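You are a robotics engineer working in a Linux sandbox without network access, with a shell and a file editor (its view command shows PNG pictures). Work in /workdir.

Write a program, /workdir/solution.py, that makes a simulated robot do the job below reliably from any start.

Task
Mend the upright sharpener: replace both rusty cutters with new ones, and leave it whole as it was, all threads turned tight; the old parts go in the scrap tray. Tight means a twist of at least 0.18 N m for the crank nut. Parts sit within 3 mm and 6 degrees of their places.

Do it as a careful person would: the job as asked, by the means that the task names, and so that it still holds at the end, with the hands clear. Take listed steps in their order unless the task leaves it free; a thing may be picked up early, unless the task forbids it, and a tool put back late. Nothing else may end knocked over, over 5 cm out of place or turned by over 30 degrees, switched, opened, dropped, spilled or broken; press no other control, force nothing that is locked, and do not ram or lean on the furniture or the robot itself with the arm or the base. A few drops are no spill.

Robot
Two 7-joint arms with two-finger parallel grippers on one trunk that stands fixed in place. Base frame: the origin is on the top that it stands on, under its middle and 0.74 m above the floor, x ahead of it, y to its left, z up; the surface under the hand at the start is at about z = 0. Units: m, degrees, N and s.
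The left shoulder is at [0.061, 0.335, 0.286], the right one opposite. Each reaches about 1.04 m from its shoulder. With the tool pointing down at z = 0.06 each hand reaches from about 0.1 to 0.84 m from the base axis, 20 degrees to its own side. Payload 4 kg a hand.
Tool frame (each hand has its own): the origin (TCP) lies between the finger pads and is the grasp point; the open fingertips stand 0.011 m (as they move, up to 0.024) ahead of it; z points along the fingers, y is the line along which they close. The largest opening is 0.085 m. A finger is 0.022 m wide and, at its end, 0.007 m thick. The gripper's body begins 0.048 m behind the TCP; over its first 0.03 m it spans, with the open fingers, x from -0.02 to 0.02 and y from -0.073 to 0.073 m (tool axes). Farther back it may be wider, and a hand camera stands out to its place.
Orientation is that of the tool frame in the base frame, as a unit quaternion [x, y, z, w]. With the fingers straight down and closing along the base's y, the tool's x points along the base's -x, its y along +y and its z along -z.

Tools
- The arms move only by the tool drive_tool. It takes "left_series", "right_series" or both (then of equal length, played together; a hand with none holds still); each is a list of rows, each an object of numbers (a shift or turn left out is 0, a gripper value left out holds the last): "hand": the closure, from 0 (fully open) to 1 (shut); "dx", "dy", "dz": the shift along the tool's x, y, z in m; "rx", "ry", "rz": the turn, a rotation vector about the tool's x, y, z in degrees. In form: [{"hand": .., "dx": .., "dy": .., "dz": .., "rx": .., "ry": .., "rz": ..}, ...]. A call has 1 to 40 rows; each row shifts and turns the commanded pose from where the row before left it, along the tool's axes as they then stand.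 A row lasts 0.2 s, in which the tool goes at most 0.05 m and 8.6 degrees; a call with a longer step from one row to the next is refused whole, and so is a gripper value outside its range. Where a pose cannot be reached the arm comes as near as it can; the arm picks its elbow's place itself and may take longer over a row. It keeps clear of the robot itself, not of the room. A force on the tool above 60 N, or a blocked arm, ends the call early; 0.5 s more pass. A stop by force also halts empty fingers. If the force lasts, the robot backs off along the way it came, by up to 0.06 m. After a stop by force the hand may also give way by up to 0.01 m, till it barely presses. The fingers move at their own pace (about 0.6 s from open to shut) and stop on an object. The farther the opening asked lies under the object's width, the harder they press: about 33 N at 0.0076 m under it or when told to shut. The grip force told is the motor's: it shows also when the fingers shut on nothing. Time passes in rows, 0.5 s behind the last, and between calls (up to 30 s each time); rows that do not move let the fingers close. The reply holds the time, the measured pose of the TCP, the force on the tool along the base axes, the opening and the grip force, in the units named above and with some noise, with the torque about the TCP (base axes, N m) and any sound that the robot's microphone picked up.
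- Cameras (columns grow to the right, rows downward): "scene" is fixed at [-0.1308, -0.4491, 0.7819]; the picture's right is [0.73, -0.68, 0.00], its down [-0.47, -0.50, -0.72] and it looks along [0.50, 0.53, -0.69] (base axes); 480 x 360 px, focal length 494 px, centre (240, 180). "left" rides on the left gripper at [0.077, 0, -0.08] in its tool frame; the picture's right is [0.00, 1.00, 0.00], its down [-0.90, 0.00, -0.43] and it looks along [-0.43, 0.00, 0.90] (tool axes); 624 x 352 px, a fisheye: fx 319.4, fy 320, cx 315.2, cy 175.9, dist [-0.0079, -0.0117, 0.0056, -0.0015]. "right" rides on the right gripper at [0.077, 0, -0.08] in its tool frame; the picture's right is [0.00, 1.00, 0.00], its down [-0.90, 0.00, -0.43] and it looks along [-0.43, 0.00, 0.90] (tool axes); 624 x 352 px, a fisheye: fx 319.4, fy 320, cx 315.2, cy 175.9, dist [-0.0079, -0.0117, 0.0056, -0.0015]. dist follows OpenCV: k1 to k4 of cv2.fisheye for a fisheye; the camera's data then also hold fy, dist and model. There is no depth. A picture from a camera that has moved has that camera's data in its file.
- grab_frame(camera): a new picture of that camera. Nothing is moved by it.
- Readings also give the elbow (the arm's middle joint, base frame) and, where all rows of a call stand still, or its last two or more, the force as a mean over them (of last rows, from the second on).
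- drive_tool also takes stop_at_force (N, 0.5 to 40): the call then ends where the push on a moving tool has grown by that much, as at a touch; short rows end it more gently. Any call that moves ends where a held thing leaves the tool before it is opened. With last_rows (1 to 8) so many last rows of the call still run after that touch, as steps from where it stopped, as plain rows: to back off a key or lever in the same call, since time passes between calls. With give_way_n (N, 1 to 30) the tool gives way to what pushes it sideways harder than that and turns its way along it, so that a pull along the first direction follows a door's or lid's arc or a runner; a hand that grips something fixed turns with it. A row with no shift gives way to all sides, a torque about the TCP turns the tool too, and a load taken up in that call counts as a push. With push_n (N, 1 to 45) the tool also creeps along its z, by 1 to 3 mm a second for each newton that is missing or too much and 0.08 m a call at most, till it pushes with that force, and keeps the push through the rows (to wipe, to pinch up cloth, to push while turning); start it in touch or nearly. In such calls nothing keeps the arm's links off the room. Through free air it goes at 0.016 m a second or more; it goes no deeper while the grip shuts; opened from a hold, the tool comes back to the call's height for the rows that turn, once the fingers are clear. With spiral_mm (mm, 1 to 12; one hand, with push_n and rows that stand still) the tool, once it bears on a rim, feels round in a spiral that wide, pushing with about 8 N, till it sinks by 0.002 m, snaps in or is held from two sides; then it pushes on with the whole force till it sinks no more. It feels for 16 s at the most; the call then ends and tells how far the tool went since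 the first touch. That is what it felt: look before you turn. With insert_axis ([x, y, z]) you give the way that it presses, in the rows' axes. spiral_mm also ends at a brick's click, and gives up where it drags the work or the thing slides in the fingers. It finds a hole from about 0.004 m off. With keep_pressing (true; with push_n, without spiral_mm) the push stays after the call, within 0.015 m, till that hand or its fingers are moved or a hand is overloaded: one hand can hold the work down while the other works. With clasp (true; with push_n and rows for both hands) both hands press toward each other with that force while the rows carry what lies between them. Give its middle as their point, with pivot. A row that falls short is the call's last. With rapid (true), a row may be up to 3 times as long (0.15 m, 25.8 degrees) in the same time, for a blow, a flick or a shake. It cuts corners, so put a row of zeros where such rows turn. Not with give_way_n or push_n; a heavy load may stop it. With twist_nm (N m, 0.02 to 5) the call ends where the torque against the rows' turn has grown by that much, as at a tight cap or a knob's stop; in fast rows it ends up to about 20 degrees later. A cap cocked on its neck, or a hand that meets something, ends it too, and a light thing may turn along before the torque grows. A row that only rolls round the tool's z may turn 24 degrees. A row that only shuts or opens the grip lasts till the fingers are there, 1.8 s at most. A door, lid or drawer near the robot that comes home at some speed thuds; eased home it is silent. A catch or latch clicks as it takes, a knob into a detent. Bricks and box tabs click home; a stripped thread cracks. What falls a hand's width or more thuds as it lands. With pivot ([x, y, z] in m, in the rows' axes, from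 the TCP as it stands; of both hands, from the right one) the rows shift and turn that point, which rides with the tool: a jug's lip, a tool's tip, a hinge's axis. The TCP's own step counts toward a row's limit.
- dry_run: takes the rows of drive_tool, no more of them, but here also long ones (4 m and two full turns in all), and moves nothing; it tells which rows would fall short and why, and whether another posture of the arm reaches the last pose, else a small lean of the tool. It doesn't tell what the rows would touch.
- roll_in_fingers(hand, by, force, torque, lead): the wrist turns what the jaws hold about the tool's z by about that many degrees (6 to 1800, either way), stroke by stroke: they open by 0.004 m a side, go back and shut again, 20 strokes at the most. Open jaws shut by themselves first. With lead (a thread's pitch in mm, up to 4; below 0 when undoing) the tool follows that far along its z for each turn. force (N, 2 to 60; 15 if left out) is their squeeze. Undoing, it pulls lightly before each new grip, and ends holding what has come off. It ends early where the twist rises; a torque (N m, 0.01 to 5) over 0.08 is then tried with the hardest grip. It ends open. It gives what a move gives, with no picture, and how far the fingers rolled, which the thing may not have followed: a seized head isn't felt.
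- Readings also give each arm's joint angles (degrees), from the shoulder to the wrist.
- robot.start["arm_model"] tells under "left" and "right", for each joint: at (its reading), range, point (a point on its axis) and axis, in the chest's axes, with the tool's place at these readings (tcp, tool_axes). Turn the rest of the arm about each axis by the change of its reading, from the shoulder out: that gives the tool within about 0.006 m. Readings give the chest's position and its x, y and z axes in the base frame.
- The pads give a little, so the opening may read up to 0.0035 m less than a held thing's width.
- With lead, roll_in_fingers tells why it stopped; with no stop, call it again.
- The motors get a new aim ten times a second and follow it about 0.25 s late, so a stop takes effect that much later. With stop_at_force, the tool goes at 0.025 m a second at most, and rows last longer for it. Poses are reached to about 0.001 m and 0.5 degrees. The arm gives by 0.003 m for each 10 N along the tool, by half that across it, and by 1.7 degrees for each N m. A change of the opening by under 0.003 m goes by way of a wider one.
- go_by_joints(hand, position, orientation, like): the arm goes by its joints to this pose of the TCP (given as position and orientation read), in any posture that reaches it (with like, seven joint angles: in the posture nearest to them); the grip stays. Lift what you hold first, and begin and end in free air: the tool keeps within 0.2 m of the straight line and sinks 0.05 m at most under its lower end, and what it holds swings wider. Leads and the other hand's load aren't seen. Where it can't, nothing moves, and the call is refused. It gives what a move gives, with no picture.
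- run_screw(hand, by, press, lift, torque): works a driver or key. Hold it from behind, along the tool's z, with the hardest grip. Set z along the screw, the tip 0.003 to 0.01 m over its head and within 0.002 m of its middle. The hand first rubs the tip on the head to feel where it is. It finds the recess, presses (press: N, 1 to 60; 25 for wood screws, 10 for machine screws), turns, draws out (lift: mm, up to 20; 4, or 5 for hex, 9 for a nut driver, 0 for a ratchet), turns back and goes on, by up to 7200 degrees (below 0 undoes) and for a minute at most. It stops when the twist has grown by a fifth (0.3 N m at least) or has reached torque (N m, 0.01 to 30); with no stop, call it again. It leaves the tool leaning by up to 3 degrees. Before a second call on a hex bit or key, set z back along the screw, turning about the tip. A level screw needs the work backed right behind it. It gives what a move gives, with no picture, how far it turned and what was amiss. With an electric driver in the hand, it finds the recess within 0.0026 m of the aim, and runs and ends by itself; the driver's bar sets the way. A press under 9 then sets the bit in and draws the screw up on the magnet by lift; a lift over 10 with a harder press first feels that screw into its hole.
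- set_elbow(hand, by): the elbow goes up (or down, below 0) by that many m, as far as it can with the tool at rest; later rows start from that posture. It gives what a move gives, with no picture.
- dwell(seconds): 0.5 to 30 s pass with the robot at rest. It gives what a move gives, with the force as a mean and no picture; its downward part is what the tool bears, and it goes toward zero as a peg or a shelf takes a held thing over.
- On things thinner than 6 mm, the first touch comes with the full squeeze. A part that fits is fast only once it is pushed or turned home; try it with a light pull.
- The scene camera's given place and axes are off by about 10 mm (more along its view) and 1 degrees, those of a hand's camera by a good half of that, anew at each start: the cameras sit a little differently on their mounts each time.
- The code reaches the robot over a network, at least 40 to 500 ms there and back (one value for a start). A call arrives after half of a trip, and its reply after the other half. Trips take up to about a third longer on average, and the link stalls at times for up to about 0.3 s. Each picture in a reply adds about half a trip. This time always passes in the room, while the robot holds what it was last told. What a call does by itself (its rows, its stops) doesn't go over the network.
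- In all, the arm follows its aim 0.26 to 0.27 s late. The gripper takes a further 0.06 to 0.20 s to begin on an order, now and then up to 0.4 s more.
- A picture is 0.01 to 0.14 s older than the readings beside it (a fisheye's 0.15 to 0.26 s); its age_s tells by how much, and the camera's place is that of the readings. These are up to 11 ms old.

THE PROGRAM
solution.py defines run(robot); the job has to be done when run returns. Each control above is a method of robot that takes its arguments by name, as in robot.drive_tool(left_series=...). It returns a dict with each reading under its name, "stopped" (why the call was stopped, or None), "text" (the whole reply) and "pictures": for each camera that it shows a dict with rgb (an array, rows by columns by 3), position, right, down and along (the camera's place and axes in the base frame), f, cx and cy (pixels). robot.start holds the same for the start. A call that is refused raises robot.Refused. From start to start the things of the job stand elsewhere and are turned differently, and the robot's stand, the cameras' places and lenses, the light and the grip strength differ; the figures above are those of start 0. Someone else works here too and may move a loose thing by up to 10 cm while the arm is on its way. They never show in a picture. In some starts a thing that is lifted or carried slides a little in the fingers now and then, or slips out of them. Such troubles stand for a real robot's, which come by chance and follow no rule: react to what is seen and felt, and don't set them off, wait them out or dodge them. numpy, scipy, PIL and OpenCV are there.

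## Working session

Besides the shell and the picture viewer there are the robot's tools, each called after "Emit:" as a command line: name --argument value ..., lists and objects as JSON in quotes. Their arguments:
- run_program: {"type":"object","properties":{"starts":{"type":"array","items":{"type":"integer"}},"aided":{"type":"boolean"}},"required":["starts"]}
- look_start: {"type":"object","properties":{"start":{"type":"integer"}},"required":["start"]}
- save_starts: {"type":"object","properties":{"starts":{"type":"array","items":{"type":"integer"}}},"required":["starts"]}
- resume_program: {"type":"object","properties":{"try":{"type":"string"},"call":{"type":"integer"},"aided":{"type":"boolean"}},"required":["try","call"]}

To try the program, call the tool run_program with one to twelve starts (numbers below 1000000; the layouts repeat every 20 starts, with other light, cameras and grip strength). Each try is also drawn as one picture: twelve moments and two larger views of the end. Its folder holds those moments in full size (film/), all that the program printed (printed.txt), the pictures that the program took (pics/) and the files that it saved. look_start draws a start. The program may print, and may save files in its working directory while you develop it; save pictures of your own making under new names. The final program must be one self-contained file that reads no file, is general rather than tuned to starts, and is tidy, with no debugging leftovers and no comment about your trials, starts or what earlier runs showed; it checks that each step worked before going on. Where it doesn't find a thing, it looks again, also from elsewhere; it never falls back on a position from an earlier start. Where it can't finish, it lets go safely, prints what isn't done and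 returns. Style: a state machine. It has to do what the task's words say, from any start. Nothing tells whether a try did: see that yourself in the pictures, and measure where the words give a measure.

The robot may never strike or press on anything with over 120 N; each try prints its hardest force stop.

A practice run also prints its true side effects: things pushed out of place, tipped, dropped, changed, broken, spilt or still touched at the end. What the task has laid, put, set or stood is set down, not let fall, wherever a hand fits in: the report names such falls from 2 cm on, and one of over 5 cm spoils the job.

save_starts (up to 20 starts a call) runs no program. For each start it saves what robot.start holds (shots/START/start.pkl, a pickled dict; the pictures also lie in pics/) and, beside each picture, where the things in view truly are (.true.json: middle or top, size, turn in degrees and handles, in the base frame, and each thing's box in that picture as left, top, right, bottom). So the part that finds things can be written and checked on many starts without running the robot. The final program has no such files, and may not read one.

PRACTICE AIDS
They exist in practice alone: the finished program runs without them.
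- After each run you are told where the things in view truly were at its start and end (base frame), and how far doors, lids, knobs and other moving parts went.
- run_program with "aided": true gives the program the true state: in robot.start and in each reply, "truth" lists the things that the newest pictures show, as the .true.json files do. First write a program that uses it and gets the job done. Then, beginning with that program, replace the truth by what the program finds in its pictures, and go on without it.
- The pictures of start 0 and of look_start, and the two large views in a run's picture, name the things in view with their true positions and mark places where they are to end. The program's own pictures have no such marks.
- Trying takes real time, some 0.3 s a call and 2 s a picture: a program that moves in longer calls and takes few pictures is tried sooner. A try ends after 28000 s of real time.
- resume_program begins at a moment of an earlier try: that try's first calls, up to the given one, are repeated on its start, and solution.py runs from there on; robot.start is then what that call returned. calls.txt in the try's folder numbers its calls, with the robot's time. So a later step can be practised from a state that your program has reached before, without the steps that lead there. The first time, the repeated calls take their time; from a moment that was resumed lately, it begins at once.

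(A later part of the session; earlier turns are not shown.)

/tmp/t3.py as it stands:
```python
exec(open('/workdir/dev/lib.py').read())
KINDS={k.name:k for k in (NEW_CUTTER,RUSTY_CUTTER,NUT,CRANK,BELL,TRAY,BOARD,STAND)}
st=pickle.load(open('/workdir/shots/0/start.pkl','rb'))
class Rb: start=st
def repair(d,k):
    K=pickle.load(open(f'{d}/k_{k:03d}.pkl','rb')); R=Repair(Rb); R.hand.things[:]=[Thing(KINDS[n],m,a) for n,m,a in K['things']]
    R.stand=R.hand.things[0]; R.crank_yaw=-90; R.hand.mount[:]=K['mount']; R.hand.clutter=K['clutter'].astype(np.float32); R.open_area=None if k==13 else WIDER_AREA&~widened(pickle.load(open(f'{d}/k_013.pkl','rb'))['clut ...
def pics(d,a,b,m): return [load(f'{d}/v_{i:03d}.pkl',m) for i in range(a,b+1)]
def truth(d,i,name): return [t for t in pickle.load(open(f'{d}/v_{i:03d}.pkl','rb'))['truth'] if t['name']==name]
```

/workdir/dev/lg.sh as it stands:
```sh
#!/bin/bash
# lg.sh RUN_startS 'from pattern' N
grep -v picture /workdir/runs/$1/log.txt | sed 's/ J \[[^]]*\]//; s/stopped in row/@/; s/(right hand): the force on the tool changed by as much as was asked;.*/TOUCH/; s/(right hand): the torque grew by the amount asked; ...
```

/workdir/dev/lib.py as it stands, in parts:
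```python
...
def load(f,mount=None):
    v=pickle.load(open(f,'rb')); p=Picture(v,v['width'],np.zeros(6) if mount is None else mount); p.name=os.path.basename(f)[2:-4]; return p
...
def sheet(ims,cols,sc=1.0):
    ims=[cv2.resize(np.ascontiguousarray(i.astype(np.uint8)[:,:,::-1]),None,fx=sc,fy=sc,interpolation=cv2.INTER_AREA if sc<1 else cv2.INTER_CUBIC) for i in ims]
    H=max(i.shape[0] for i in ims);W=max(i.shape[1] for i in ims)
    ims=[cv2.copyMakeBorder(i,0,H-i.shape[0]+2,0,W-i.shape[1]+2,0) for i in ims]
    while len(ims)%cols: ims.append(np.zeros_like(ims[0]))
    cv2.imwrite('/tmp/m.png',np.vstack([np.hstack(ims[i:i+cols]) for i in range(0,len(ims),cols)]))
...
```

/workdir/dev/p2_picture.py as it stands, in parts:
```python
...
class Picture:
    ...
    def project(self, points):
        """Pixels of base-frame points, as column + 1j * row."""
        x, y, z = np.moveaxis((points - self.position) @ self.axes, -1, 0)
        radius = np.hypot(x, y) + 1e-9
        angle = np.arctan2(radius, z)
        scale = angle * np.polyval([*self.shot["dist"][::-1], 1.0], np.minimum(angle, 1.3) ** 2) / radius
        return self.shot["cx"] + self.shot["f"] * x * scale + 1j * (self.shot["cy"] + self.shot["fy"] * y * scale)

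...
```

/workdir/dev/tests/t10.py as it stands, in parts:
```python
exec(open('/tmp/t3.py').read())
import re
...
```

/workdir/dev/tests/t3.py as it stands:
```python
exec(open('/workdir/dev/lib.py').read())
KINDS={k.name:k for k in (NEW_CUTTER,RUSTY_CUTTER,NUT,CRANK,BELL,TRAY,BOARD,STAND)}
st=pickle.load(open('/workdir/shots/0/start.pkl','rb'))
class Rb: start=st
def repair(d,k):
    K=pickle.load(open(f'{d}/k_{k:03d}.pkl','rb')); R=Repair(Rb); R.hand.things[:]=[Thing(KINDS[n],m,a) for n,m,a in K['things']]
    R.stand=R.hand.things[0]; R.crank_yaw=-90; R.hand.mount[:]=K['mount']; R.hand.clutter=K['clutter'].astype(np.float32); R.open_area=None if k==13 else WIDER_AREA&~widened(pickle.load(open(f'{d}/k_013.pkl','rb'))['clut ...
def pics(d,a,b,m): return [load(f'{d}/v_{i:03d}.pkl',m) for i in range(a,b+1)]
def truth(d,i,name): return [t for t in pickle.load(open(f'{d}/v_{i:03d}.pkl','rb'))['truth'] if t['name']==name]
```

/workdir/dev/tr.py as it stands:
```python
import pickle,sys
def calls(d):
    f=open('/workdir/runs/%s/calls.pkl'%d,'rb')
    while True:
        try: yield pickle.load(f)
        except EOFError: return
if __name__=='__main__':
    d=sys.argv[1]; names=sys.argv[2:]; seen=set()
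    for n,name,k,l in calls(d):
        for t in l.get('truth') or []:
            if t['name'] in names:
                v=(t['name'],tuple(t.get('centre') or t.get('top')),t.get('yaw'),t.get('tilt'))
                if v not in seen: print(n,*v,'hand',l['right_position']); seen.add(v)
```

Emit:
run_program --starts '[17,9,8,2]' --aided true

```text
start 17: the program ran to its end; ended at 1970 s after 823 calls; force stops 0; side effects: none; picture: runs/027_start17/film.png
truly, at the start (base frame, m): new cutter middle [0.266, 0.025, 0.009], turned -74.0 degrees; new cutter middle [0.341, 0.03, 0.021], turned 120.0 degrees; bell housing middle [0.33, -0.17, 0.068], turned -90.0 degrees; crank middle [0.33, -0.197, 0.118], turned -90.0 degrees; crank nut middle [0.33, -0.17, 0.123], turned -90.0 degrees; scrap tray top [0.218, -0.184, 0.004], turned -95.0 degrees; leaflet middle [0.551, -0.298, 0.133], turned -98.0 degrees; eraser plug middle [0.389, 0.173, 0.019], turned -90.0 degrees; eraser plug middle [0.347, 0.173, 0.019], turned -90.0 degrees; ferrule middle [0.389, 0.217, 0.017], turned -90.0 degrees; eraser plug middle [0.305, 0.173, 0.019], turned -90.0 degrees; ferrule middle [0.347, 0.217, 0.017], turned -90.0 degrees; cutter board middle [0.223, 0.004, 0.012], turned -79.0 degrees
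truly, at the end (base frame, m): new cutter middle [0.33, -0.152, 0.061], turned -110.0 degrees; new cutter middle [0.33, -0.188, 0.061], turned 57.0 degrees; bell housing middle [0.33, -0.17, 0.068], turned -123.0 degrees; crank middle [0.31, -0.151, 0.117], turned 137.0 degrees; crank nut middle [0.33, -0.17, 0.124], turned -162.0 degrees; rusty cutter middle [0.23, -0.141, 0.025], turned -149.0 degrees; rusty cutter middle [0.196, -0.169, 0.025], turned 45.0 degrees; scrap tray top [0.218, -0.184, 0.004], turned -95.0 degrees; scrap tray middle [0.218, -0.184, 0.015], turned -95.0 degrees; leaflet middle [0.551, -0.298, 0.133], turned -98.0 degrees; cutter board middle [0.223, 0.004, 0.012], turned -78.0 degrees; jumbo pencil block middle [0.305, 0.64, 0.016], turned -90.0 degrees; leaflet middle [0.589, 0.42, 0.133], turned -90.0 degrees; eraser plug middle [0.347, 0.173, 0.019], turned -90.0 degrees; eraser plug middle [0.305, 0.173, 0.019], turned -90.0 degrees; eraser plug middle [0.389, 0.173, 0.019], turned -90.0 degrees
Trouble while taking off the crank nut: the crank nut slipped from the fingers
Trouble while fitting the bell housing: the bell housing slipped from the fingers
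Trouble while fitting and tightening the crank nut: the nut does not get snug
Trouble while fitting and tightening the crank nut: the nut does not get snug
Trouble while fitting and tightening the crank nut: the nut does not get snug
Trouble while fitting and tightening the crank nut: the nut does not get snug
Trouble while fitting and tightening the crank nut: the nut does not get snug
Not done: fitting and tightening the crank nut; the last check
clock 1970 real 2506 calls 823 troubles 7

start 9: the program ran to its end; ended at 1330 s after 601 calls; force stops 0; side effects: none; picture: runs/027_start9/film.png
truly, at the start (base frame, m): new cutter middle [0.18, -0.097, 0.021], turned 76.0 degrees; new cutter middle [0.173, 0.006, 0.009], turned 3.0 degrees; bell housing middle [0.28, -0.07, 0.068], turned -90.0 degrees; crank middle [0.28, -0.097, 0.118], turned -90.0 degrees; crank nut middle [0.28, -0.07, 0.123], turned -90.0 degrees; scrap tray top [0.22, -0.315, 0.004], turned -90.0 degrees; leaflet middle [0.475, -0.164, 0.133], turned -84.0 degrees; eraser plug middle [0.339, 0.273, 0.019], turned -90.0 degrees; scrap tray middle [0.22, -0.315, 0.015], turned -90.0 degrees
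truly, at the end (base frame, m): new cutter middle [0.28, -0.087, 0.061], turned -18.0 degrees; new cutter middle [0.28, -0.052, 0.061], turned -2.0 degrees; bell housing middle [0.28, -0.07, 0.068], turned -178.0 degrees; crank middle [0.345, -0.182, 0.01], turned 116.0 degrees; crank nut middle [0.275, 0.073, 0.008], turned 77.0 degrees; rusty cutter middle [0.241, -0.356, 0.025], turned -180.0 degrees; rusty cutter middle [0.242, -0.277, 0.025], turned 15.0 degrees; scrap tray top [0.216, -0.32, 0.004], turned -90.0 degrees; leaflet middle [0.475, -0.164, 0.133], turned -84.0 degrees; scrap tray middle [0.216, -0.32, 0.015], turned -90.0 degrees; leaflet middle [0.539, 0.52, 0.133], turned -90.0 degrees; cutter board middle [0.147, 0.08, 0.012], turned -84.0 degrees; eraser plug middle [0.297, 0.273, 0.019], turned -90.0 degrees; eraser plug middle [0.339, 0.273, 0.019], turned -90.0 degrees; eraser plug middle [0.255, 0.273, 0.019], turned -90.0 degrees; eraser plug middle [0.213, 0.273, 0.019], turned -90.0 degrees
Trouble while taking off the crank: the crank slipped from the fingers
Trouble while taking off the bell housing: the bell housing slipped from the fingers
Trouble while fitting the new cutters: the new cutter slipped from the fingers
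Trouble while fitting the new cutters: the new cutter slipped from the fingers
Trouble while fitting the crank: the hand has no way to the crank
Trouble while fitting the crank: the hand has no way to the crank
Trouble while fitting the crank: the hand has no way to the crank
Not done: fitting the crank; fitting and tightening the crank nut; the last check
clock 1330 real 1774 calls 601 troubles 7

start 8: the program ran to its end; ended at 1420 s after 606 calls; force stops 0; side effects: none; picture: runs/027_start8/film.png
truly, at the start (base frame, m): new cutter middle [0.318, 0.096, 0.021], turned -136.0 degrees; new cutter middle [0.34, -0.273, 0.021], turned 105.0 degrees; bell housing middle [0.33, -0.17, 0.068], turned -90.0 degrees; crank middle [0.33, -0.197, 0.118], turned -90.0 degrees; crank nut middle [0.33, -0.17, 0.123], turned -90.0 degrees; scrap tray top [0.27, -0.415, 0.004], turned -90.0 degrees; leaflet middle [0.512, -0.299, 0.133], turned -92.0 degrees; eraser plug middle [0.389, 0.173, 0.019], turned -90.0 degrees; eraser plug middle [0.347, 0.173, 0.019], turned -90.0 degrees; cutter board middle [0.27, 0.0, 0.012], turned -90.0 degrees; ferrule middle [0.389, 0.217, 0.017], turned -90.0 degrees; scrap tray middle [0.27, -0.415, 0.015], turned -90.0 degrees; eraser plug middle [0.305, 0.173, 0.019], turned -90.0 degrees; ferrule middle [0.347, 0.217, 0.017], turned -90.0 degrees
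truly, at the end (base frame, m): new cutter middle [0.33, -0.153, 0.061], turned -1.0 degrees; new cutter middle [0.33, -0.188, 0.061], turned 58.0 degrees; bell housing middle [0.33, -0.17, 0.068], turned -91.0 degrees; crank middle [0.329, -0.197, 0.117], turned -92.0 degrees; crank nut middle [0.33, -0.17, 0.123], turned 50.0 degrees; rusty cutter middle [0.294, -0.404, 0.025], turned -144.0 degrees; rusty cutter middle [0.294, -0.46, 0.025], turned -90.0 degrees; scrap tray top [0.27, -0.415, 0.004], turned -90.0 degrees; leaflet middle [0.512, -0.299, 0.133], turned -92.0 degrees; jumbo pencil middle [0.389, 0.64, 0.077], turned -40.0 degrees; scrap tray middle [0.27, -0.415, 0.015], turned -90.0 degrees; jumbo pencil block middle [0.305, 0.64, 0.016], turned -90.0 degrees; leaflet middle [0.589, 0.42, 0.133], turned -90.0 degrees; cutter board middle [0.268, 0.001, 0.012], turned -90.0 degrees
Trouble while taking off the crank: the crank slipped from the fingers
Trouble while putting the rusty cutters in the scrap tray: the rusty cutter slipped from the fingers
Trouble while fitting and tightening the crank nut: the crank nut slipped from the fingers
The sharpener is mended.
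clock 1419 real 1806 calls 606 troubles 3

start 2: the program ran to its end; ended at 1439 s after 638 calls; force stops 0; side effects: none; picture: runs/027_start2/film.png
truly, at the start (base frame, m): new cutter middle [0.183, 0.246, 0.021], turned 118.0 degrees; new cutter middle [0.354, -0.048, 0.009], turned 4.0 degrees; bell housing middle [0.33, 0.03, 0.068], turned -90.0 degrees; crank middle [0.33, 0.003, 0.118], turned -90.0 degrees; crank nut middle [0.33, 0.03, 0.123], turned -90.0 degrees; scrap tray top [0.27, -0.215, 0.004], turned -90.0 degrees; leaflet middle [0.578, 0.084, 0.133], turned -79.0 degrees; scrap tray middle [0.27, -0.215, 0.015], turned -90.0 degrees; cutter board middle [0.27, 0.2, 0.012], turned -90.0 degrees; eraser plug middle [0.347, 0.373, 0.019], turned -90.0 degrees; eraser plug middle [0.389, 0.373, 0.019], turned -90.0 degrees; eraser plug middle [0.305, 0.373, 0.019], turned -90.0 degrees; eraser plug middle [0.263, 0.373, 0.019], turned -90.0 degrees
truly, at the end (base frame, m): new cutter middle [0.33, 0.012, 0.061], turned 78.0 degrees; new cutter middle [0.33, 0.047, 0.061], turned -1.0 degrees; bell housing middle [0.33, 0.03, 0.068], turned -90.0 degrees; crank middle [0.33, 0.002, 0.116], turned -90.0 degrees; crank nut middle [0.33, 0.03, 0.134], turned 75.0 degrees; rusty cutter middle [0.296, -0.243, 0.025], turned 180.0 degrees; rusty cutter middle [0.249, -0.179, 0.013], turned 137.0 degrees; scrap tray top [0.27, -0.215, 0.004], turned -90.0 degrees; leaflet middle [0.578, 0.084, 0.133], turned -79.0 degrees; scrap tray middle [0.27, -0.215, 0.015], turned -90.0 degrees; cutter board middle [0.27, 0.2, 0.012], turned -90.0 degrees; leaflet middle [0.589, 0.62, 0.133], turned -90.0 degrees; ferrule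 middle [0.389, 0.417, 0.017], turned -90.0 degrees; ferrule middle [0.347, 0.417, 0.017], turned -90.0 degrees; jumbo pencil middle [0.389, 0.84, 0.077], turned -40.0 degrees; jumbo pencil middle [0.347, 0.84, 0.077], turned -90.0 degrees
Trouble while putting the rusty cutters in the scrap tray: the rusty cutter slipped from the fingers
Trouble while fitting the new cutters: the new cutter slipped from the fingers
Trouble while fitting and tightening the crank nut: the hand did not get through (out of reach)
Trouble while fitting and tightening the crank nut: no crank nut was found
Trouble while fitting and tightening the crank nut: no crank nut was found
Trouble while fitting and tightening the crank nut: no crank nut was found
Trouble while fitting and tightening the crank nut: no crank nut was found
Not done: fitting and tightening the crank nut; the last check
clock 1439 real 1812 calls 638 troubles 7
```

```bash
cd /workdir/dev; ./lg.sh 027_start17 '> fit_crank' 120 150 | grep -v " 1r  \["; python3 tr.py 027_start17 crank | tail -30 | cut -c1-100
```

```text
> fit_crank
> mount crank [ 0.3305 -0.1697  0.109 ] y-90
> fetch crank [ 0.3305 -0.1697  0.109 ] y-90
> pick crank [ 0.4133 -0.0532  0.007 ] y-97
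> close_in crank [ 0.4133 -0.0532  0.007 ] y-97
  #461 [1070]  5r  [0.4138, -0.0533, 0.1615] y-97.0 p-0.2 F [-0.3, -0.3, -0.5] Tz 0.01 w 0.0395  
  fit crank 0.73 [ 0.4127 -0.0531  0.007 ] y-97.1 shift [-0.6  0.1] err [ 3.7 27.9] -97.0 0
  #464 [1076]  3r {'saf': 6.0} [0.4127, -0.052, 0.0661] y-97.0 p-0.1 F [0.1, 0.2, -0.4] Tz 0.02 w 0.0395  
  fit crank 0.74 [ 0.4121 -0.0538  0.007 ] y-97.3 shift [-0.6 -0.8] err [ 3.1 27.2] -97.0 0
> grasp crank [ 0.4121 -0.0538  0.007 ] y-97
  #467 [1079]  1r {'saf': 6.0} [0.4125, -0.0536, 0.0661] y-97.0 p-0.1 F [-0.2, -0.8, 0.5] Tz 0.0 w 0.0395  
  #468 [1081]  2r {'saf': 4.0} [0.4119, -0.054, 0.0246] y-97.5 p-0.1 F [-0.5, -0.6, 0.3] Tz -0.01 w 0.0395  
> hold crank [ 0.4121 -0.0538  0.007 ] y-97
  load Grip(position=array([0.0003, 0.    , 0.0177]), yaw=0, pitch=0, width=0.023)
  #470 [1084]  1r {'saf': 15.0} [0.4118, -0.0543, 0.0442] y-97.5 p0.0 F [-0.2, 0.3, -2.1] Tz -0.01 w 0.0229  
  #471 [1086]  4r  [0.4139, -0.0525, 0.1746] y-97.0 p-0.1 F [0.4, 0.4, -1.4] Tz -0.04 w 0.0229  
  #472 [1088]  5r  [0.331, -0.1714, 0.1744] y-89.7 p0.3 F [0.7, 0.6, -0.5] Tz 0.02 w 0.0229  
  #473 [1089]  1r {'saf': 6.0} [0.3311, -0.171, 0.1693] y-89.7 p0.2 F [0.3, -0.9, -0.7] Tz 0.03 w 0.0229  
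> touch
  #474 [1091]  1r {'saf': 5.0} [0.3311, -0.1706, 0.1561] y-89.7 p0.2 F [0.0, 1.2, 0.7] Tz -0.04 w 0.0229 @ 1 TOUCH
< touch 0.0294
  #475 [1096]  2r {'push_n': 8, 'spiral_mm': 5} [0.3298, -0.171, 0.1268] y-89.7 p-0.2 F [0.2, -0.2, 0.3] Tz 0.0 w 0.0229 @ 2 (right hand): it sank and
> release crank [ 0.3305 -0.1697  0.109 ] y-90
  #477 [1100]  1r {'saf': 6.0} [0.329, -0.1704, 0.167] y-89.7 p-0.2 F [0.3, -0.4, -0.4] Tz 0.03 w 0.0399  
> views_of
  #479 [1104]  8r  [0.3304, -0.1701, 0.1752] y-38.5 p0.3 F [-0.2, -0.2, -0.5] Tz -0.04 w 0.0462  
  #482 [1108]  11r  [0.3309, -0.1701, 0.1758] y-118.6 p-0.1 F [0.0, 0.6, -0.2] Tz -0.02 w 0.0462  
  #485 [1113]  11r  [0.3305, -0.1703, 0.1753] y-198.2 p-0.3 F [0.2, -0.8, -0.2] Tz 0.01 w 0.0462  
  #488 [1118]  11r  [0.3306, -0.1704, 0.1749] y81.5 p-0.1 F [-0.4, 0.0, -0.6] Tz -0.01 w 0.0462  
  #491 [1127]  30r  [0.3657, -0.2113, 0.1725] y-50.1 p15.3 F [-0.5, 0.4, 0.8] Tz -0.02 w 0.0462  
> confirm
  seat crank 0.42 [ 0.3305 -0.1697  0.109 ] y-89.1
> fit_nut
> mount crank nut [ 0.3305 -0.1697  0.1345] y-90
> fetch crank nut [ 0.3305 -0.1697  0.1345] y-90
> pick crank nut [0.3744 0.035  0.0075] y0
> close_in crank nut [0.3744 0.035  0.0075] y0
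  #494 [1135]  8r  [0.3742, 0.0364, 0.1703] y-29.9 p0.1 F [0.3, 0.5, 0.3] Tz -0.03 w 0.0477  
  fit crank nut 0.58 [0.3736 0.035  0.0075] y0.0 shift [-0.8  0. ] err [ 0.6 -0. ] -142.0 180
  #497 [1142]  3r {'saf': 6.0} [0.3747, 0.0348, 0.0667] y-30.0 p0.1 F [0.1, 0.4, 0.3] Tz 0.0 w 0.0477  
  fit crank nut 0.52 [0.3739 0.0345 0.0075] y0.0 shift [ 0.3 -0.4] err [ 0.9 -0.5] -142.0 180
> grasp crank nut [0.3739 0.0345 0.0075] y0
  #500 [1146]  2r {'saf': 4.0} [0.374, 0.0347, 0.0254] y-30.0 p0.1 F [0.1, 0.6, 0.5] Tz -0.04 w 0.0477  
> hold crank nut [0.3739 0.0345 0.0075] y0
  load Grip(position=array([-0.0001,  0.    ,  0.018 ]), yaw=-30, pitch=0, width=0.0314)
  #502 [1148]  1r {'saf': 15.0} [0.3733, 0.0346, 0.0466] y-30.0 p0.1 F [0.6, 0.1, -0.5] Tz 0.02 w 0.0319  
  #503 [1151]  4r  [0.3727, 0.0359, 0.1756] y-30.0 p0.1 F [0.9, 0.2, -1.7] Tz 0.02 w 0.0319  
  #504 [1153]  9r  [0.33, -0.1703, 0.1729] y-89.8 p0.1 F [0.1, -0.6, -1.8] Tz 0.05 w 0.0319  
  #505 [1154]  1r {'saf': 6.0} [0.3299, -0.1698, 0.1679] y-89.8 p0.1 F [-0.2, -0.7, -0.7] Tz 0.04 w 0.0319  
> touch
  #506 [1155]  1r {'saf': 5.0} [0.3303, -0.1698, 0.1558] y-89.8 p0.1 F [0.5, -0.3, 0.3] Tz -0.02 w 0.0319  
  #507 [1157]  9r {'saf': 3.0} [0.3305, -0.1705, 0.1523] y-89.8 p0.1 F [-0.7, -0.1, -1.1] Tz 0.0 w 0.0319 @ 5 TOUCH
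< touch -0.0002
> release crank nut [ 0.3305 -0.1697  0.1345] y-60
  #509 [1161]  1r {'saf': 6.0} [0.3316, -0.1706, 0.191] y-89.8 p0.2 F [-0.5, 0.8, 0.7] Tz 0.02 w 0.0488  
> feel_top
  #510 [1162]  2r  [0.3298, -0.1692, 0.1772] y-89.9 p-0.2 F [0.6, 0.2, -0.2] Tz -0.01 w 0.0  
> touch
  #511 [1163]  1r {'saf': 5.0} [0.3298, -0.1693, 0.1731] y-89.9 p-0.2 F [-0.1, -0.5, 0.4] Tz 0.0 w 0.0  
  #512 [1166]  12r {'saf': 3.0} [0.3299, -0.1691, 0.157] y-89.9 p-0.2 F [0.0, -0.4, 1.2] Tz 0.0 w 0.0 @ 11 TOUCH
< touch 0.002
< feel_top 0.131
> round_the_nut
  #514 [1170]  11r  [0.3312, -0.1692, 0.1701] y-13.6 p-0.1 F [0.4, 0.4, 0.3] Tz 0.01 w 0.0475  
  #515 [1172]  1r {'saf': 6.0} [0.3314, -0.1703, 0.1409] y-13.6 p0.0 F [0.0, 0.1, 0.2] Tz -0.02 w 0.0475  
> run_down
  #517 [1183]  40r {'twist_nm': 0.12} [0.3295, -0.1696, 0.1407] y-213.5 p-0.1 F [-2.1, -1.7, 0.5] Tz 0.0 w 0.0311  
  #519 [1190]  25r  [0.3303, -0.1697, 0.1412] y-13.3 p-0.2 F [0.6, 0.0, -0.1] Tz 0.01 w 0.0482  
  #520 [1191]  1r {'saf': 6.0} [0.3298, -0.1687, 0.1411] y-13.4 p-0.2 F [0.7, 0.1, 0.0] Tz 0.02 w 0.0482  
  #522 [1202]  40r {'twist_nm': 0.12} [0.3301, -0.1698, 0.1415] y-213.6 p0.2 F [0.5, -3.4, 0.1] Tz -0.02 w 0.0318  
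  #524 [1209]  25r  [0.3299, -0.1699, 0.1409] y-13.4 p0.3 F [0.4, -0.4, 0.1] Tz 0.02 w 0.0477  
  #525 [1210]  1r {'saf': 6.0} [0.3309, -0.1701, 0.1423] y-13.6 p0.4 F [0.5, -0.4, 0.1] Tz -0.03 w 0.048  
  #527 [1220]  40r {'twist_nm': 0.12} [0.33, -0.1698, 0.1423] y-213.4 p-0.1 F [-2.6, -0.8, 0.4] Tz 0.02 w 0.032  
  #529 [1227]  25r  [0.3302, -0.1693, 0.1421] y-13.3 p0.0 F [0.4, -0.1, 0.2] Tz 0.01 w 0.048  
  #531 [1238]  40r {'twist_nm': 0.12} [0.3302, -0.1695, 0.1417] y-213.6 p0.1 F [0.2, 0.1, 0.2] Tz -0.01 w 0.0308  
  #533 [1245]  25r  [0.3301, -0.1699, 0.1421] y-13.2 p0.1 F [-0.4, -0.4, -0.1] Tz 0.0 w 0.048  
  #534 [1246]  1r {'saf': 6.0} [0.3301, -0.1699, 0.1431] y-13.4 p0.1 F [-0.4, 0.0, 0.0] Tz -0.01 w 0.048  
  #536 [1257]  40r {'twist_nm': 0.12} [0.3298, -0.1697, 0.1431] y-213.4 p-0.1 F [-0.7, -1.1, 1.5] Tz 0.01 w 0.0321  
  #538 [1264]  25r  [0.33, -0.1698, 0.1434] y-13.3 p-0.1 F [-0.1, 0.0, 0.7] Tz 0.01 w 0.0477  
! TROUBLE in run_down the nut does not get snug
! TROUBLE in fit_nut the nut does not get snug
> recover
> let_go
  #539 [1266]  1r {'saf': 20.0} [0.3293, -0.1684, 0.1813] y-13.6 p-0.1 F [-0.1, 0.7, 1.2] Tz -0.03 w 0.0477  
  #540 [1268]  5r  [0.4006, -0.1256, 0.351] y-13.6 p-0.1 F [0.8, -0.5, 0.8] Tz 0.03 w 0.0477  
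  #541 [1271] go_by_joints 0r {'hand': 'right'} [0.4402, -0.3201, 0.3501] y-85.1 p0.1 F [0.6, -0.1, -0.2] Tz 0.0 w 0.0477  
> survey
  #542 [1273]  6r  [0.4378, -0.3557, 0.2797] y-49.8 p0.0 F [-0.2, 0.3, -0.5] Tz -0.01 w 0.0  
  #545 [1279]  16r  [0.4386, -0.2759, 0.2796] y-170.0 p0.1 F [0.5, -0.2, 0.3] Tz 0.0 w 0.0  
  #548 [1283]  7r  [0.3975, -0.0549, 0.2596] y-179.9 p-0.0 F [0.4, 0.0, 0.5] Tz 0.02 w 0.0  
  #551 [1287]  8r  [0.3786, 0.1826, 0.2601] y-179.9 p-0.0 F [-0.1, 0.2, -0.3] Tz 0.01 w 0.0  
669 crank (0.303, -0.178, 0.117) -164.0 3 hand [0.3304, -0.169, 0.1415]
672 crank (0.303, -0.177, 0.117) -166.0 2 hand [0.3311, -0.1698, 0.1431]
673 crank (0.304, -0.176, 0.118) -168.0 0 hand [0.3298, -0.1693, 0.1429]
674 crank (0.303, -0.176, 0.117) -168.0 3 hand [0.331, -0.1698, 0.1428]
678 crank (0.303, -0.173, 0.117) -174.0 2 hand [0.3303, -0.1698, 0.1426]
679 crank (0.302, -0.173, 0.117) -174.0 3 hand [0.3303, -0.1698, 0.1426]
730 crank (0.303, -0.171, 0.117) -179.0 2 hand [0.3297, -0.1693, 0.1421]
731 crank (0.302, -0.171, 0.117) -179.0 4 hand [0.3306, -0.1686, 0.142]
735 crank (0.303, -0.169, 0.117) 178.0 2 hand [0.3297, -0.169, 0.1425]
736 crank (0.302, -0.169, 0.116) 178.0 4 hand [0.331, -0.1694, 0.1424]
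739 crank (0.303, -0.167, 0.118) 173.0 0 hand [0.3305, -0.1697, 0.1428]
740 crank (0.302, -0.167, 0.117) 173.0 3 hand [0.3313, -0.1691, 0.1427]
744 crank (0.304, -0.164, 0.118) 167.0 0 hand [0.3295, -0.1693, 0.143]
745 crank (0.303, -0.164, 0.117) 167.0 3 hand [0.3306, -0.1697, 0.143]
748 crank (0.303, -0.164, 0.117) 167.0 2 hand [0.3299, -0.1694, 0.1437]
749 crank (0.305, -0.158, 0.118) 154.0 0 hand [0.3305, -0.1694, 0.1436]
750 crank (0.305, -0.158, 0.117) 154.0 1 hand [0.3305, -0.1696, 0.1424]
801 crank (0.305, -0.158, 0.117) 154.0 2 hand [0.3298, -0.1696, 0.1413]
802 crank (0.306, -0.157, 0.118) 150.0 0 hand [0.3305, -0.1697, 0.1413]
803 crank (0.306, -0.157, 0.117) 150.0 1 hand [0.3305, -0.1697, 0.1413]
806 crank (0.307, -0.156, 0.117) 148.0 0 hand [0.3302, -0.1695, 0.1412]
807 crank (0.306, -0.156, 0.117) 148.0 3 hand [0.3308, -0.169, 0.1413]
810 crank (0.307, -0.156, 0.117) 148.0 3 hand [0.3313, -0.1703, 0.1427]
811 crank (0.308, -0.155, 0.117) 145.0 0 hand [0.3292, -0.1692, 0.1422]
812 crank (0.307, -0.155, 0.117) 145.0 3 hand [0.3309, -0.1696, 0.1412]
815 crank (0.309, -0.153, 0.118) 141.0 0 hand [0.33, -0.1694, 0.1423]
816 crank (0.308, -0.153, 0.117) 141.0 3 hand [0.3312, -0.1696, 0.1423]
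818 crank (0.308, -0.153, 0.117) 142.0 3 hand [0.3308, -0.1696, 0.1429]
819 crank (0.31, -0.152, 0.117) 137.0 0 hand [0.3302, -0.1697, 0.1424]
820 crank (0.31, -0.151, 0.117) 137.0 3 hand [0.3302, -0.1697, 0.1424]
```

```bash
cd /workdir/dev; grep -v picture ../runs/027_start2/log.txt | awk '/> fit_nut/{f=1} f' | cut -c1-260 | head -50;  grep -A16 "> take_stock" ../runs/027_start2/log.txt | tail -20 | cut -c1-120
```

```text
> fit_nut
> mount crank nut [0.3293 0.0304 0.1345] y-90
> fetch crank nut [0.3293 0.0304 0.1345] y-90
> pick crank nut [0.2031 0.0734 0.0075] y-89
> close_in crank nut [0.2031 0.0734 0.0075] y-89
  #451 [1082]  7r  [0.2017, 0.074, 0.1695] y-89.5 p-0.1 F [-0.3, -0.7, -0.8] Tz 0.03 w 0.0478 J [59, 26, -16, 102, 9, 54, 11]  
  #452 [1083]  1r  [0.2019, 0.0737, 0.1695] y-89.4 p-0.1 F [-0.5, 0.2, 0.0] Tz -0.02 w 0.0478 J [59, 26, -17, 102, 9, 54, 12]  
  fit crank nut 0.68 [0.2034 0.074  0.0075] y-89.4 shift [0.3 0.6] err [0.4 1. ] 75.0 0
  #454 [1089]  3r {'stop_at_force': 6.0} [0.2026, 0.0742, 0.0662] y-89.4 p-0.1 F [0.9, 0.1, 0.3] Tz -0.01 w 0.0478 J [61, 36, -14, 108, 14, 37, 8]  
  #455 [1090]  1r  [0.2026, 0.0742, 0.0663] y-89.4 p-0.1 F [0.2, 0.5, 0.4] Tz 0.03 w 0.0478 J [61, 36, -14, 108, 13, 37, 8]  
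  fit crank nut 0.65 [0.2033 0.0728 0.0075] y-89.4 shift [-0.2 -1.2] err [ 0.3 -0.2] 75.0 0
> grasp crank nut [0.2033 0.0728 0.0075] y-89
  #457 [1092]  1r {'stop_at_force': 6.0} [0.2038, 0.0725, 0.066] y-89.4 p-0.1 F [-0.5, -0.2, 0.1] Tz -0.02 w 0.0478 J [61, 36, -14, 108, 14, 37, 8]  
  #458 [1094]  2r {'stop_at_force': 4.0} [0.2027, 0.0729, 0.025] y-89.4 p-0.1 F [-0.5, -0.6, -0.3] Tz 0.0 w 0.0478 J [62, 41, -12, 110, 15, 31, 6]  
  #459 [1096]  1r  [0.2032, 0.0726, 0.0251] y-89.4 p-0.1 F [-0.8, -0.7, 0.2] Tz 0.0 w 0.0306 J [62, 41, -12, 110, 15, 31, 6]  
> hold crank nut [0.2033 0.0728 0.0075] y-89
  load Grip(position=array([0.0001, 0.    , 0.0176]), yaw=0, pitch=0, width=0.0314)
  #460 [1098]  1r {'stop_at_force': 15.0} [0.2029, 0.0735, 0.0465] y-89.4 p-0.0 F [0.0, 0.4, -1.5] Tz 0.0 w 0.0306 J [62, 38, -13, 109, 14, 34, 7]  
  #461 [1100]  4r  [0.2026, 0.0725, 0.1749] y-89.4 p-0.2 F [0.5, 0.6, -1.2] Tz 0.0 w 0.0306 J [58, 26, -18, 101, 9, 55, 11]  
  #462 [1102]  5r  [0.3305, 0.0295, 0.1735] y-90.0 p-0.2 F [0.1, -0.2, 0.0] Tz -0.01 w 0.0306 J [42, 28, -16, 97, 9, 56, 29]  
  #463 [1103]  1r {'stop_at_force': 6.0} [0.3301, 0.0297, 0.1688] y-90.0 p0.0 F [-0.2, 0.8, -0.6] Tz 0.02 w 0.0306 J [42, 29, -16, 97, 9, 55, 28]  
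> touch
  #464 [1104]  1r {'stop_at_force': 5.0} [0.329, 0.0298, 0.157] y-90.0 p-0.2 F [-0.9, 0.3, -0.3] Tz -0.02 w 0.0306 J [42, 29, -16, 98, 10, 54, 28]  
  #465 [1106]  9r {'stop_at_force': 3.0} [0.3298, 0.0298, 0.1562] y-90.0 p-0.2 F [0.5, 0.3, -0.5] Tz -0.01 w 0.0306 J [42, 30, -16, 98, 10, 53, 28] stopped in row 3 (right hand): the force on the tool changed by as much as was asked; the commanded pose now l 
< touch 0.0041
  #466 [1123]  2r {'push_n': 8, 'spiral_mm': 5} [0.33, 0.0289, 0.1502] y-90.2 p1.2 F [-8.6, 12.1, 6.9] Tz 0.06 w 0.0306 J [41, 30, -17, 100, 9, 51, 29]  the right tool went since the first touch: [0.0002, -0.0002, -0.0012]
> release crank nut [0.3293 0.0304 0.1345] y-90
  #467 [1124]  1r  [0.33, 0.0288, 0.1502] y-90.0 p1.5 F [-9.0, 13.1, 2.5] Tz -0.02 w 0.0306 J [40, 30, -17, 100, 10, 51, 29]  
  #468 [1126]  1r  [0.3299, 0.0288, 0.1501] y-90.0 p1.3 F [-0.9, -0.5, -0.4] Tz 0.04 w 0.0481 J [40, 30, -17, 100, 10, 51, 29]  
  #469 [1128]  1r {'stop_at_force': 6.0} [0.3351, 0.0199, 0.1871] y-90.9 p0.0 F [0.7, 0.8, 0.2] Tz 0.0 w 0.0481 J [40, 26, -17, 97, 9, 58, 29]  
! TROUBLE in release the hand did not get through (out of reach)
! TROUBLE in mount the hand did not get through (out of reach)
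! TROUBLE in fit_nut the hand did not get through (out of reach)
> recover
> let_go
  #470 [1130]  1r {'stop_at_force': 20.0} [0.3361, 0.0198, 0.1868] y-90.9 p-0.1 F [0.2, -0.8, -0.3] Tz 0.03 w 0.0481 J [40, 27, -17, 97, 9, 58, 29]  
  #471 [1132]  5r  [0.3067, -0.0173, 0.3488] y-90.9 p0.2 F [0.0, 0.4, 0.0] Tz -0.02 w 0.0481 J [36, 13, -19, 85, 4, 83, 33]  
  #472 [1136] go_by_joints 0r {'hand': 'right'} [0.4397, -0.3204, 0.3504] y-84.9 p0.1 F [0.4, -0.8, 0.5] Tz 0.0 w 0.0481 J [-2, 9, -4, 88, 0, 82, 93]  
> survey
  #473 [1138]  6r  [0.4375, -0.3552, 0.2793] y-50.0 p0.1 F [-0.3, 0.4, 0.3] Tz 0.0 w 0.0001 J [-9, 12, -7, 98, 2, 70, 132]  
  #474 [1139]  1r  [0.4376, -0.355, 0.2796] y-50.1 p0.1 F [0.4, 0.1, -0.4] Tz 0.0 w 0.0001 J [-9, 12, -7, 98, 2, 70, 132]  
  #476 [1144]  16r  [0.4393, -0.2752, 0.2787] y-170.2 p-0.2 F [-0.7, -0.2, 0.1] Tz -0.03 w 0.0001 J [12, 12, 4, 98, -1, 70, 3]  
  #477 [1145]  1r  [0.4392, -0.2754, 0.279] y-170.2 p-0.2 F [-0.2, -0.1, -0.6] Tz 0.01 w 0.0001 J [12, 12, 4, 98, -1, 70, 3]  
  #479 [1148]  7r  [0.3999, -0.0563, 0.2584] y-179.9 p-0.2 F [-0.1, 1.2, -0.4] Tz 0.0 w 0.0001 J [38, 20, 0, 91, 0, 69, -39]  
  #480 [1150]  1r  [0.4, -0.0567, 0.2586] y-179.9 p-0.2 F [0.2, -0.4, -0.2] Tz 0.04 w 0.0001 J [38, 20, 0, 91, 0, 69, -39]  
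  #482 [1153]  8r  [0.3788, 0.1834, 0.26] y-180.0 p-0.2 F [-0.6, -0.1, -0.5] Tz -0.01 w 0.0001 J [57, 44, -2, 50, 1, 86, -59]  
  #483 [1154]  1r  [0.379, 0.1829, 0.2602] y-180.1 p-0.2 F [0.5, 1.3, -0.2] Tz 0.03 w 0.0001 J [57, 44, -2, 50, 1, 86, -59]  
  #485 [1157]  6r  [0.2878, 0.2141, 0.2597] y-140.0 p-0.1 F [0.3, 0.8, -0.1] Tz 0.03 w 0.0001 J [62, 42, -11, 54, 7, 84, -31]  
  #486 [1158]  1r  [0.288, 0.214, 0.2596] y-140.1 p-0.1 F [0.5, -0.3, 0.3] Tz 0.01 w 0.0001 J [62, 42, -11, 54, 7, 84, -31]  
  #488 [1164]  19r  [0.2992, 0.1443, 0.2505] y-0.1 p15.1 F [-0.8, 0.2, -0.4] Tz -0.01 w 0.0001 J [35, 47, -48, 62, 18, 88, 104]  
! TROUBLE in fetch no crank nut was found
! TROUBLE in mount no crank nut was found
--
> take_stock
  stock 
     sharpener [0.3293 0.0304 0.    ] y-90 r0 1.00 
     new cutter [0.3293 0.0129 0.061 ] y-75 r0 1.00 
     new cutter [0.3293 0.0479 0.061 ] y-90 r0 1.00 
     bell housing [0.3293 0.0304 0.068 ] y-90 r0 1.00 
     crank [0.3293 0.0304 0.109 ] y-89 r0 1.00 
     crank nut [0.3293 0.0304 0.1345] y-90 r0 1.00 
     scrap tray [ 0.2711 -0.2151  0.014 ] y90 r0 0.65 
     cutter board [0.2692 0.201  0.006 ] y90 r0 0.53 
     rusty cutter [ 0.2959 -0.2432  0.025 ] y-180 r0 0.51 
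     rusty cutter [ 0.2486 -0.1786  0.0123] y-135 r1 0.61
> fit_nut
> mount crank nut [0.3293 0.0304 0.1345] y-90
> fetch crank nut [0.3293 0.0304 0.1345] y-90
! TROUBLE in fetch no crank nut was found
! TROUBLE in mount no crank nut was found
```

```bash
cd /workdir/dev; python3 tr.py 027_start17 "crank nut" | awk '$1>485 && $1<545' | cut -c1-110; python3 - <<'E'
from tr import calls
for n,name,k,l in calls('027_start2'):
    if n in (465,466,467,469): print(n,[x for x in l['text'].split('\n') if not x.startswith(('left_','chest','truth','right_'))])
E
grep -n "picture" ../runs/027_start17/log.txt | grep -E "#49[0-9] " ; cd ../runs/027_start17; grep -E "picture" log.txt | grep -E "#(496|499) "
```

```text
501 crank nut (0.374, 0.035, 0.008) -142.0 180 hand [0.3739, 0.0346, 0.0255]
502 crank nut (0.373, 0.035, 0.028) -142.0 180 hand [0.3733, 0.0346, 0.0466]
503 crank nut (0.372, 0.036, 0.158) -142.0 180 hand [0.3727, 0.0359, 0.1756]
504 crank nut (0.33, -0.17, 0.155) 158.0 180 hand [0.33, -0.1703, 0.1729]
505 crank nut (0.33, -0.17, 0.15) 158.0 180 hand [0.3299, -0.1698, 0.1679]
506 crank nut (0.33, -0.169, 0.138) 158.0 180 hand [0.3303, -0.1698, 0.1558]
507 crank nut (0.331, -0.17, 0.134) 158.0 180 hand [0.3305, -0.1705, 0.1523]
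508 crank nut (0.33, -0.171, 0.124) 150.0 178 hand [0.3318, -0.17, 0.1521]
516 crank nut (0.33, -0.17, 0.124) 150.0 178 hand [0.3313, -0.1703, 0.1408]
517 crank nut (0.331, -0.17, 0.124) -50.0 178 hand [0.3295, -0.1696, 0.1407]
518 crank nut (0.33, -0.17, 0.124) -49.0 177 hand [0.3301, -0.1693, 0.141]
521 crank nut (0.33, -0.169, 0.124) -48.0 180 hand [0.3296, -0.1692, 0.1413]
522 crank nut (0.33, -0.169, 0.124) 112.0 180 hand [0.3301, -0.1698, 0.1415]
523 crank nut (0.33, -0.17, 0.124) 111.0 178 hand [0.3296, -0.1689, 0.1414]
526 crank nut (0.33, -0.17, 0.124) 112.0 177 hand [0.3302, -0.1703, 0.1417]
527 crank nut (0.331, -0.17, 0.125) -88.0 178 hand [0.33, -0.1698, 0.1423]
528 crank nut (0.33, -0.17, 0.124) -88.0 176 hand [0.33, -0.1698, 0.1422]
530 crank nut (0.33, -0.169, 0.124) -89.0 179 hand [0.3302, -0.1694, 0.1419]
531 crank nut (0.33, -0.169, 0.124) 71.0 179 hand [0.3302, -0.1695, 0.1417]
532 crank nut (0.33, -0.17, 0.124) 71.0 177 hand [0.3302, -0.1695, 0.1417]
535 crank nut (0.33, -0.17, 0.124) 71.0 178 hand [0.3301, -0.1698, 0.1432]
536 crank nut (0.33, -0.17, 0.124) -129.0 178 hand [0.3298, -0.1697, 0.1431]
537 crank nut (0.33, -0.17, 0.124) -129.0 177 hand [0.3298, -0.1698, 0.143]
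465 ['clock: 1105.5', "right joints allow a turn about the tool's z of: [270.0, -200.0]", "stopped in row 3 (right hand): the force on the tool changed by as much as was asked; the commanded pose now lies on the row's line, as far along as the tool got"]
466 ['clock: 1123.3', "right joints allow a turn about the tool's z of: [270.0, -200.0]", 'the right tool went since the first touch: [0.0002, -0.0002, -0.0012]']
467 ['clock: 1124.3', "right joints allow a turn about the tool's z of: [270.0, -200.0]"]
469 ['clock: 1128.5', "right joints allow a turn about the tool's z of: [270.0, -200.0]"]
775:  #490 picture 93
778:  #493 picture 94
788:  #496 picture 95
792:  #499 picture 96
  #496 picture 95
  #499 picture 96
```

```bash
cd /workdir/dev; cat > /tmp/t18.py <<'E'
exec(open('/tmp/t3.py').read())
rows=[]
for f in sorted(glob.glob('/workdir/runs/02[0-7]*/v_*.pkl')):
    v=pickle.load(open(f,'rb'))
    for t in v.get('truth') or []:
        if t['name']=='crank nut' and 'centre' in t and t['centre'][2]<0.02:
            dist=np.linalg.norm(np.array(t['centre'])-v['position'])
            if dist<0.19: rows.append((t['tilt'],f,t['centre'],dist))
print(len(rows),sorted({(r[0],r[1].split('/')[-2]) for r in rows}))
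up=[r for r in rows if r[0]<10]; dn=[r for r in rows if r[0]>170]; ims=[]
for r in up[::max(1,len(up)//8)][:8]+dn[:8]:
    d=os.path.dirname(r[1]); m=pickle.load(open(d+'/k_013.pkl','rb'))['mount']; p=load(r[1],m); c=p.project(np.array(r[2])); h=55
    M=np.array([[3,0,-3*(c.real-h)],[0,3,-3*(c.imag-h)]]); im=cv2.warpAffine(np.clip(255*(p.rgb/255)**0.75,0,255).astype(np.uint8),M,(6*h,6*h),flags=cv2.INTER_CUBIC)
    cv2.putText(im,'%d %s'%(r[0],d[-11:]),(4,16),0,.5,(0,255,0)); ims.append(im)
sheet(ims,4)
E
python3 /tmp/t18.py
```

```text
55 [(0, '020_start4'), (0, '020_start5'), (0, '021_start11'), (0, '021_start13'), (0, '021_start18'), (0, '021_start19'), (0, '023_start14'), (0, '023_start2'), (0, '023_start8'), (0, '024_start14'), (0, '024_start8'), (0, '024_start9'), (0, '027_start2'), (0, '027_start8'), (0, '027_start9'), (180, '024_start17'), (180, '027_start17')]Traceback (most recent call last):
  File "/tmp/t18.py", line 12, in <module>
    d=os.path.dirname(r[1]); m=pickle.load(open(d+'/k_013.pkl','rb'))['mount']; p=load(r[1],m); c=p.project(np.array(r[2])); h=55
                                           ~~~~^^^^^^^^^^^^^^^^^^^^^
FileNotFoundError: [Errno 2] No such file or directory: '/workdir/runs/023_start2/k_013.pkl'
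```

View /tmp/m.png

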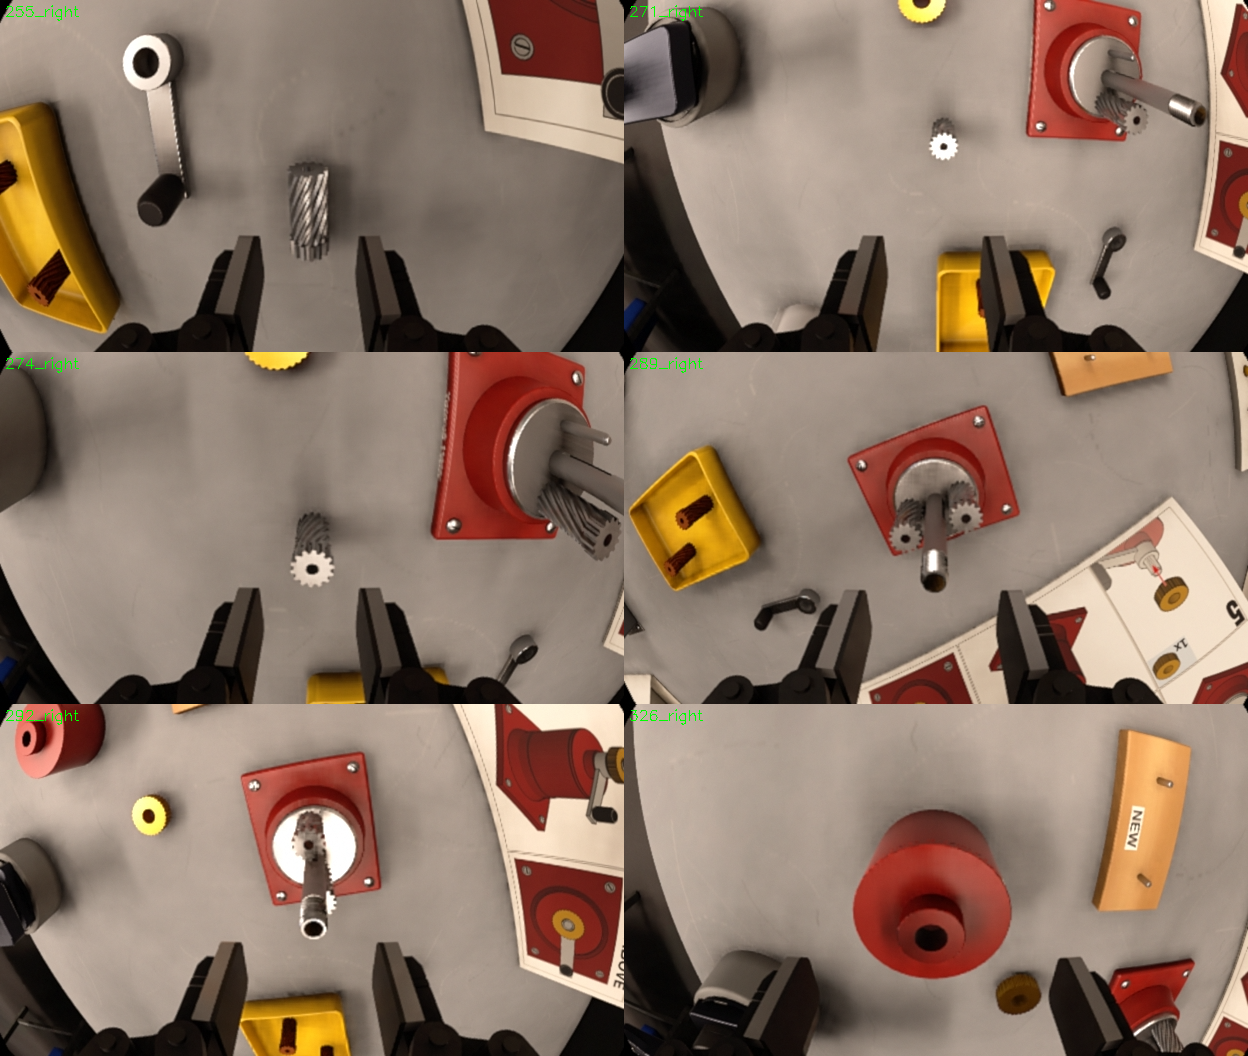

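```bash
cd /workdir/dev; sed -i "s#d+'/k_013.pkl'#sorted(glob.glob(d+'/k_*'))[0]#" /tmp/t18.py; python3 /tmp/t18.py | cut -c1-50
```

```text
55 [(0, '020_start4'), (0, '020_start5'), (0, '021
```

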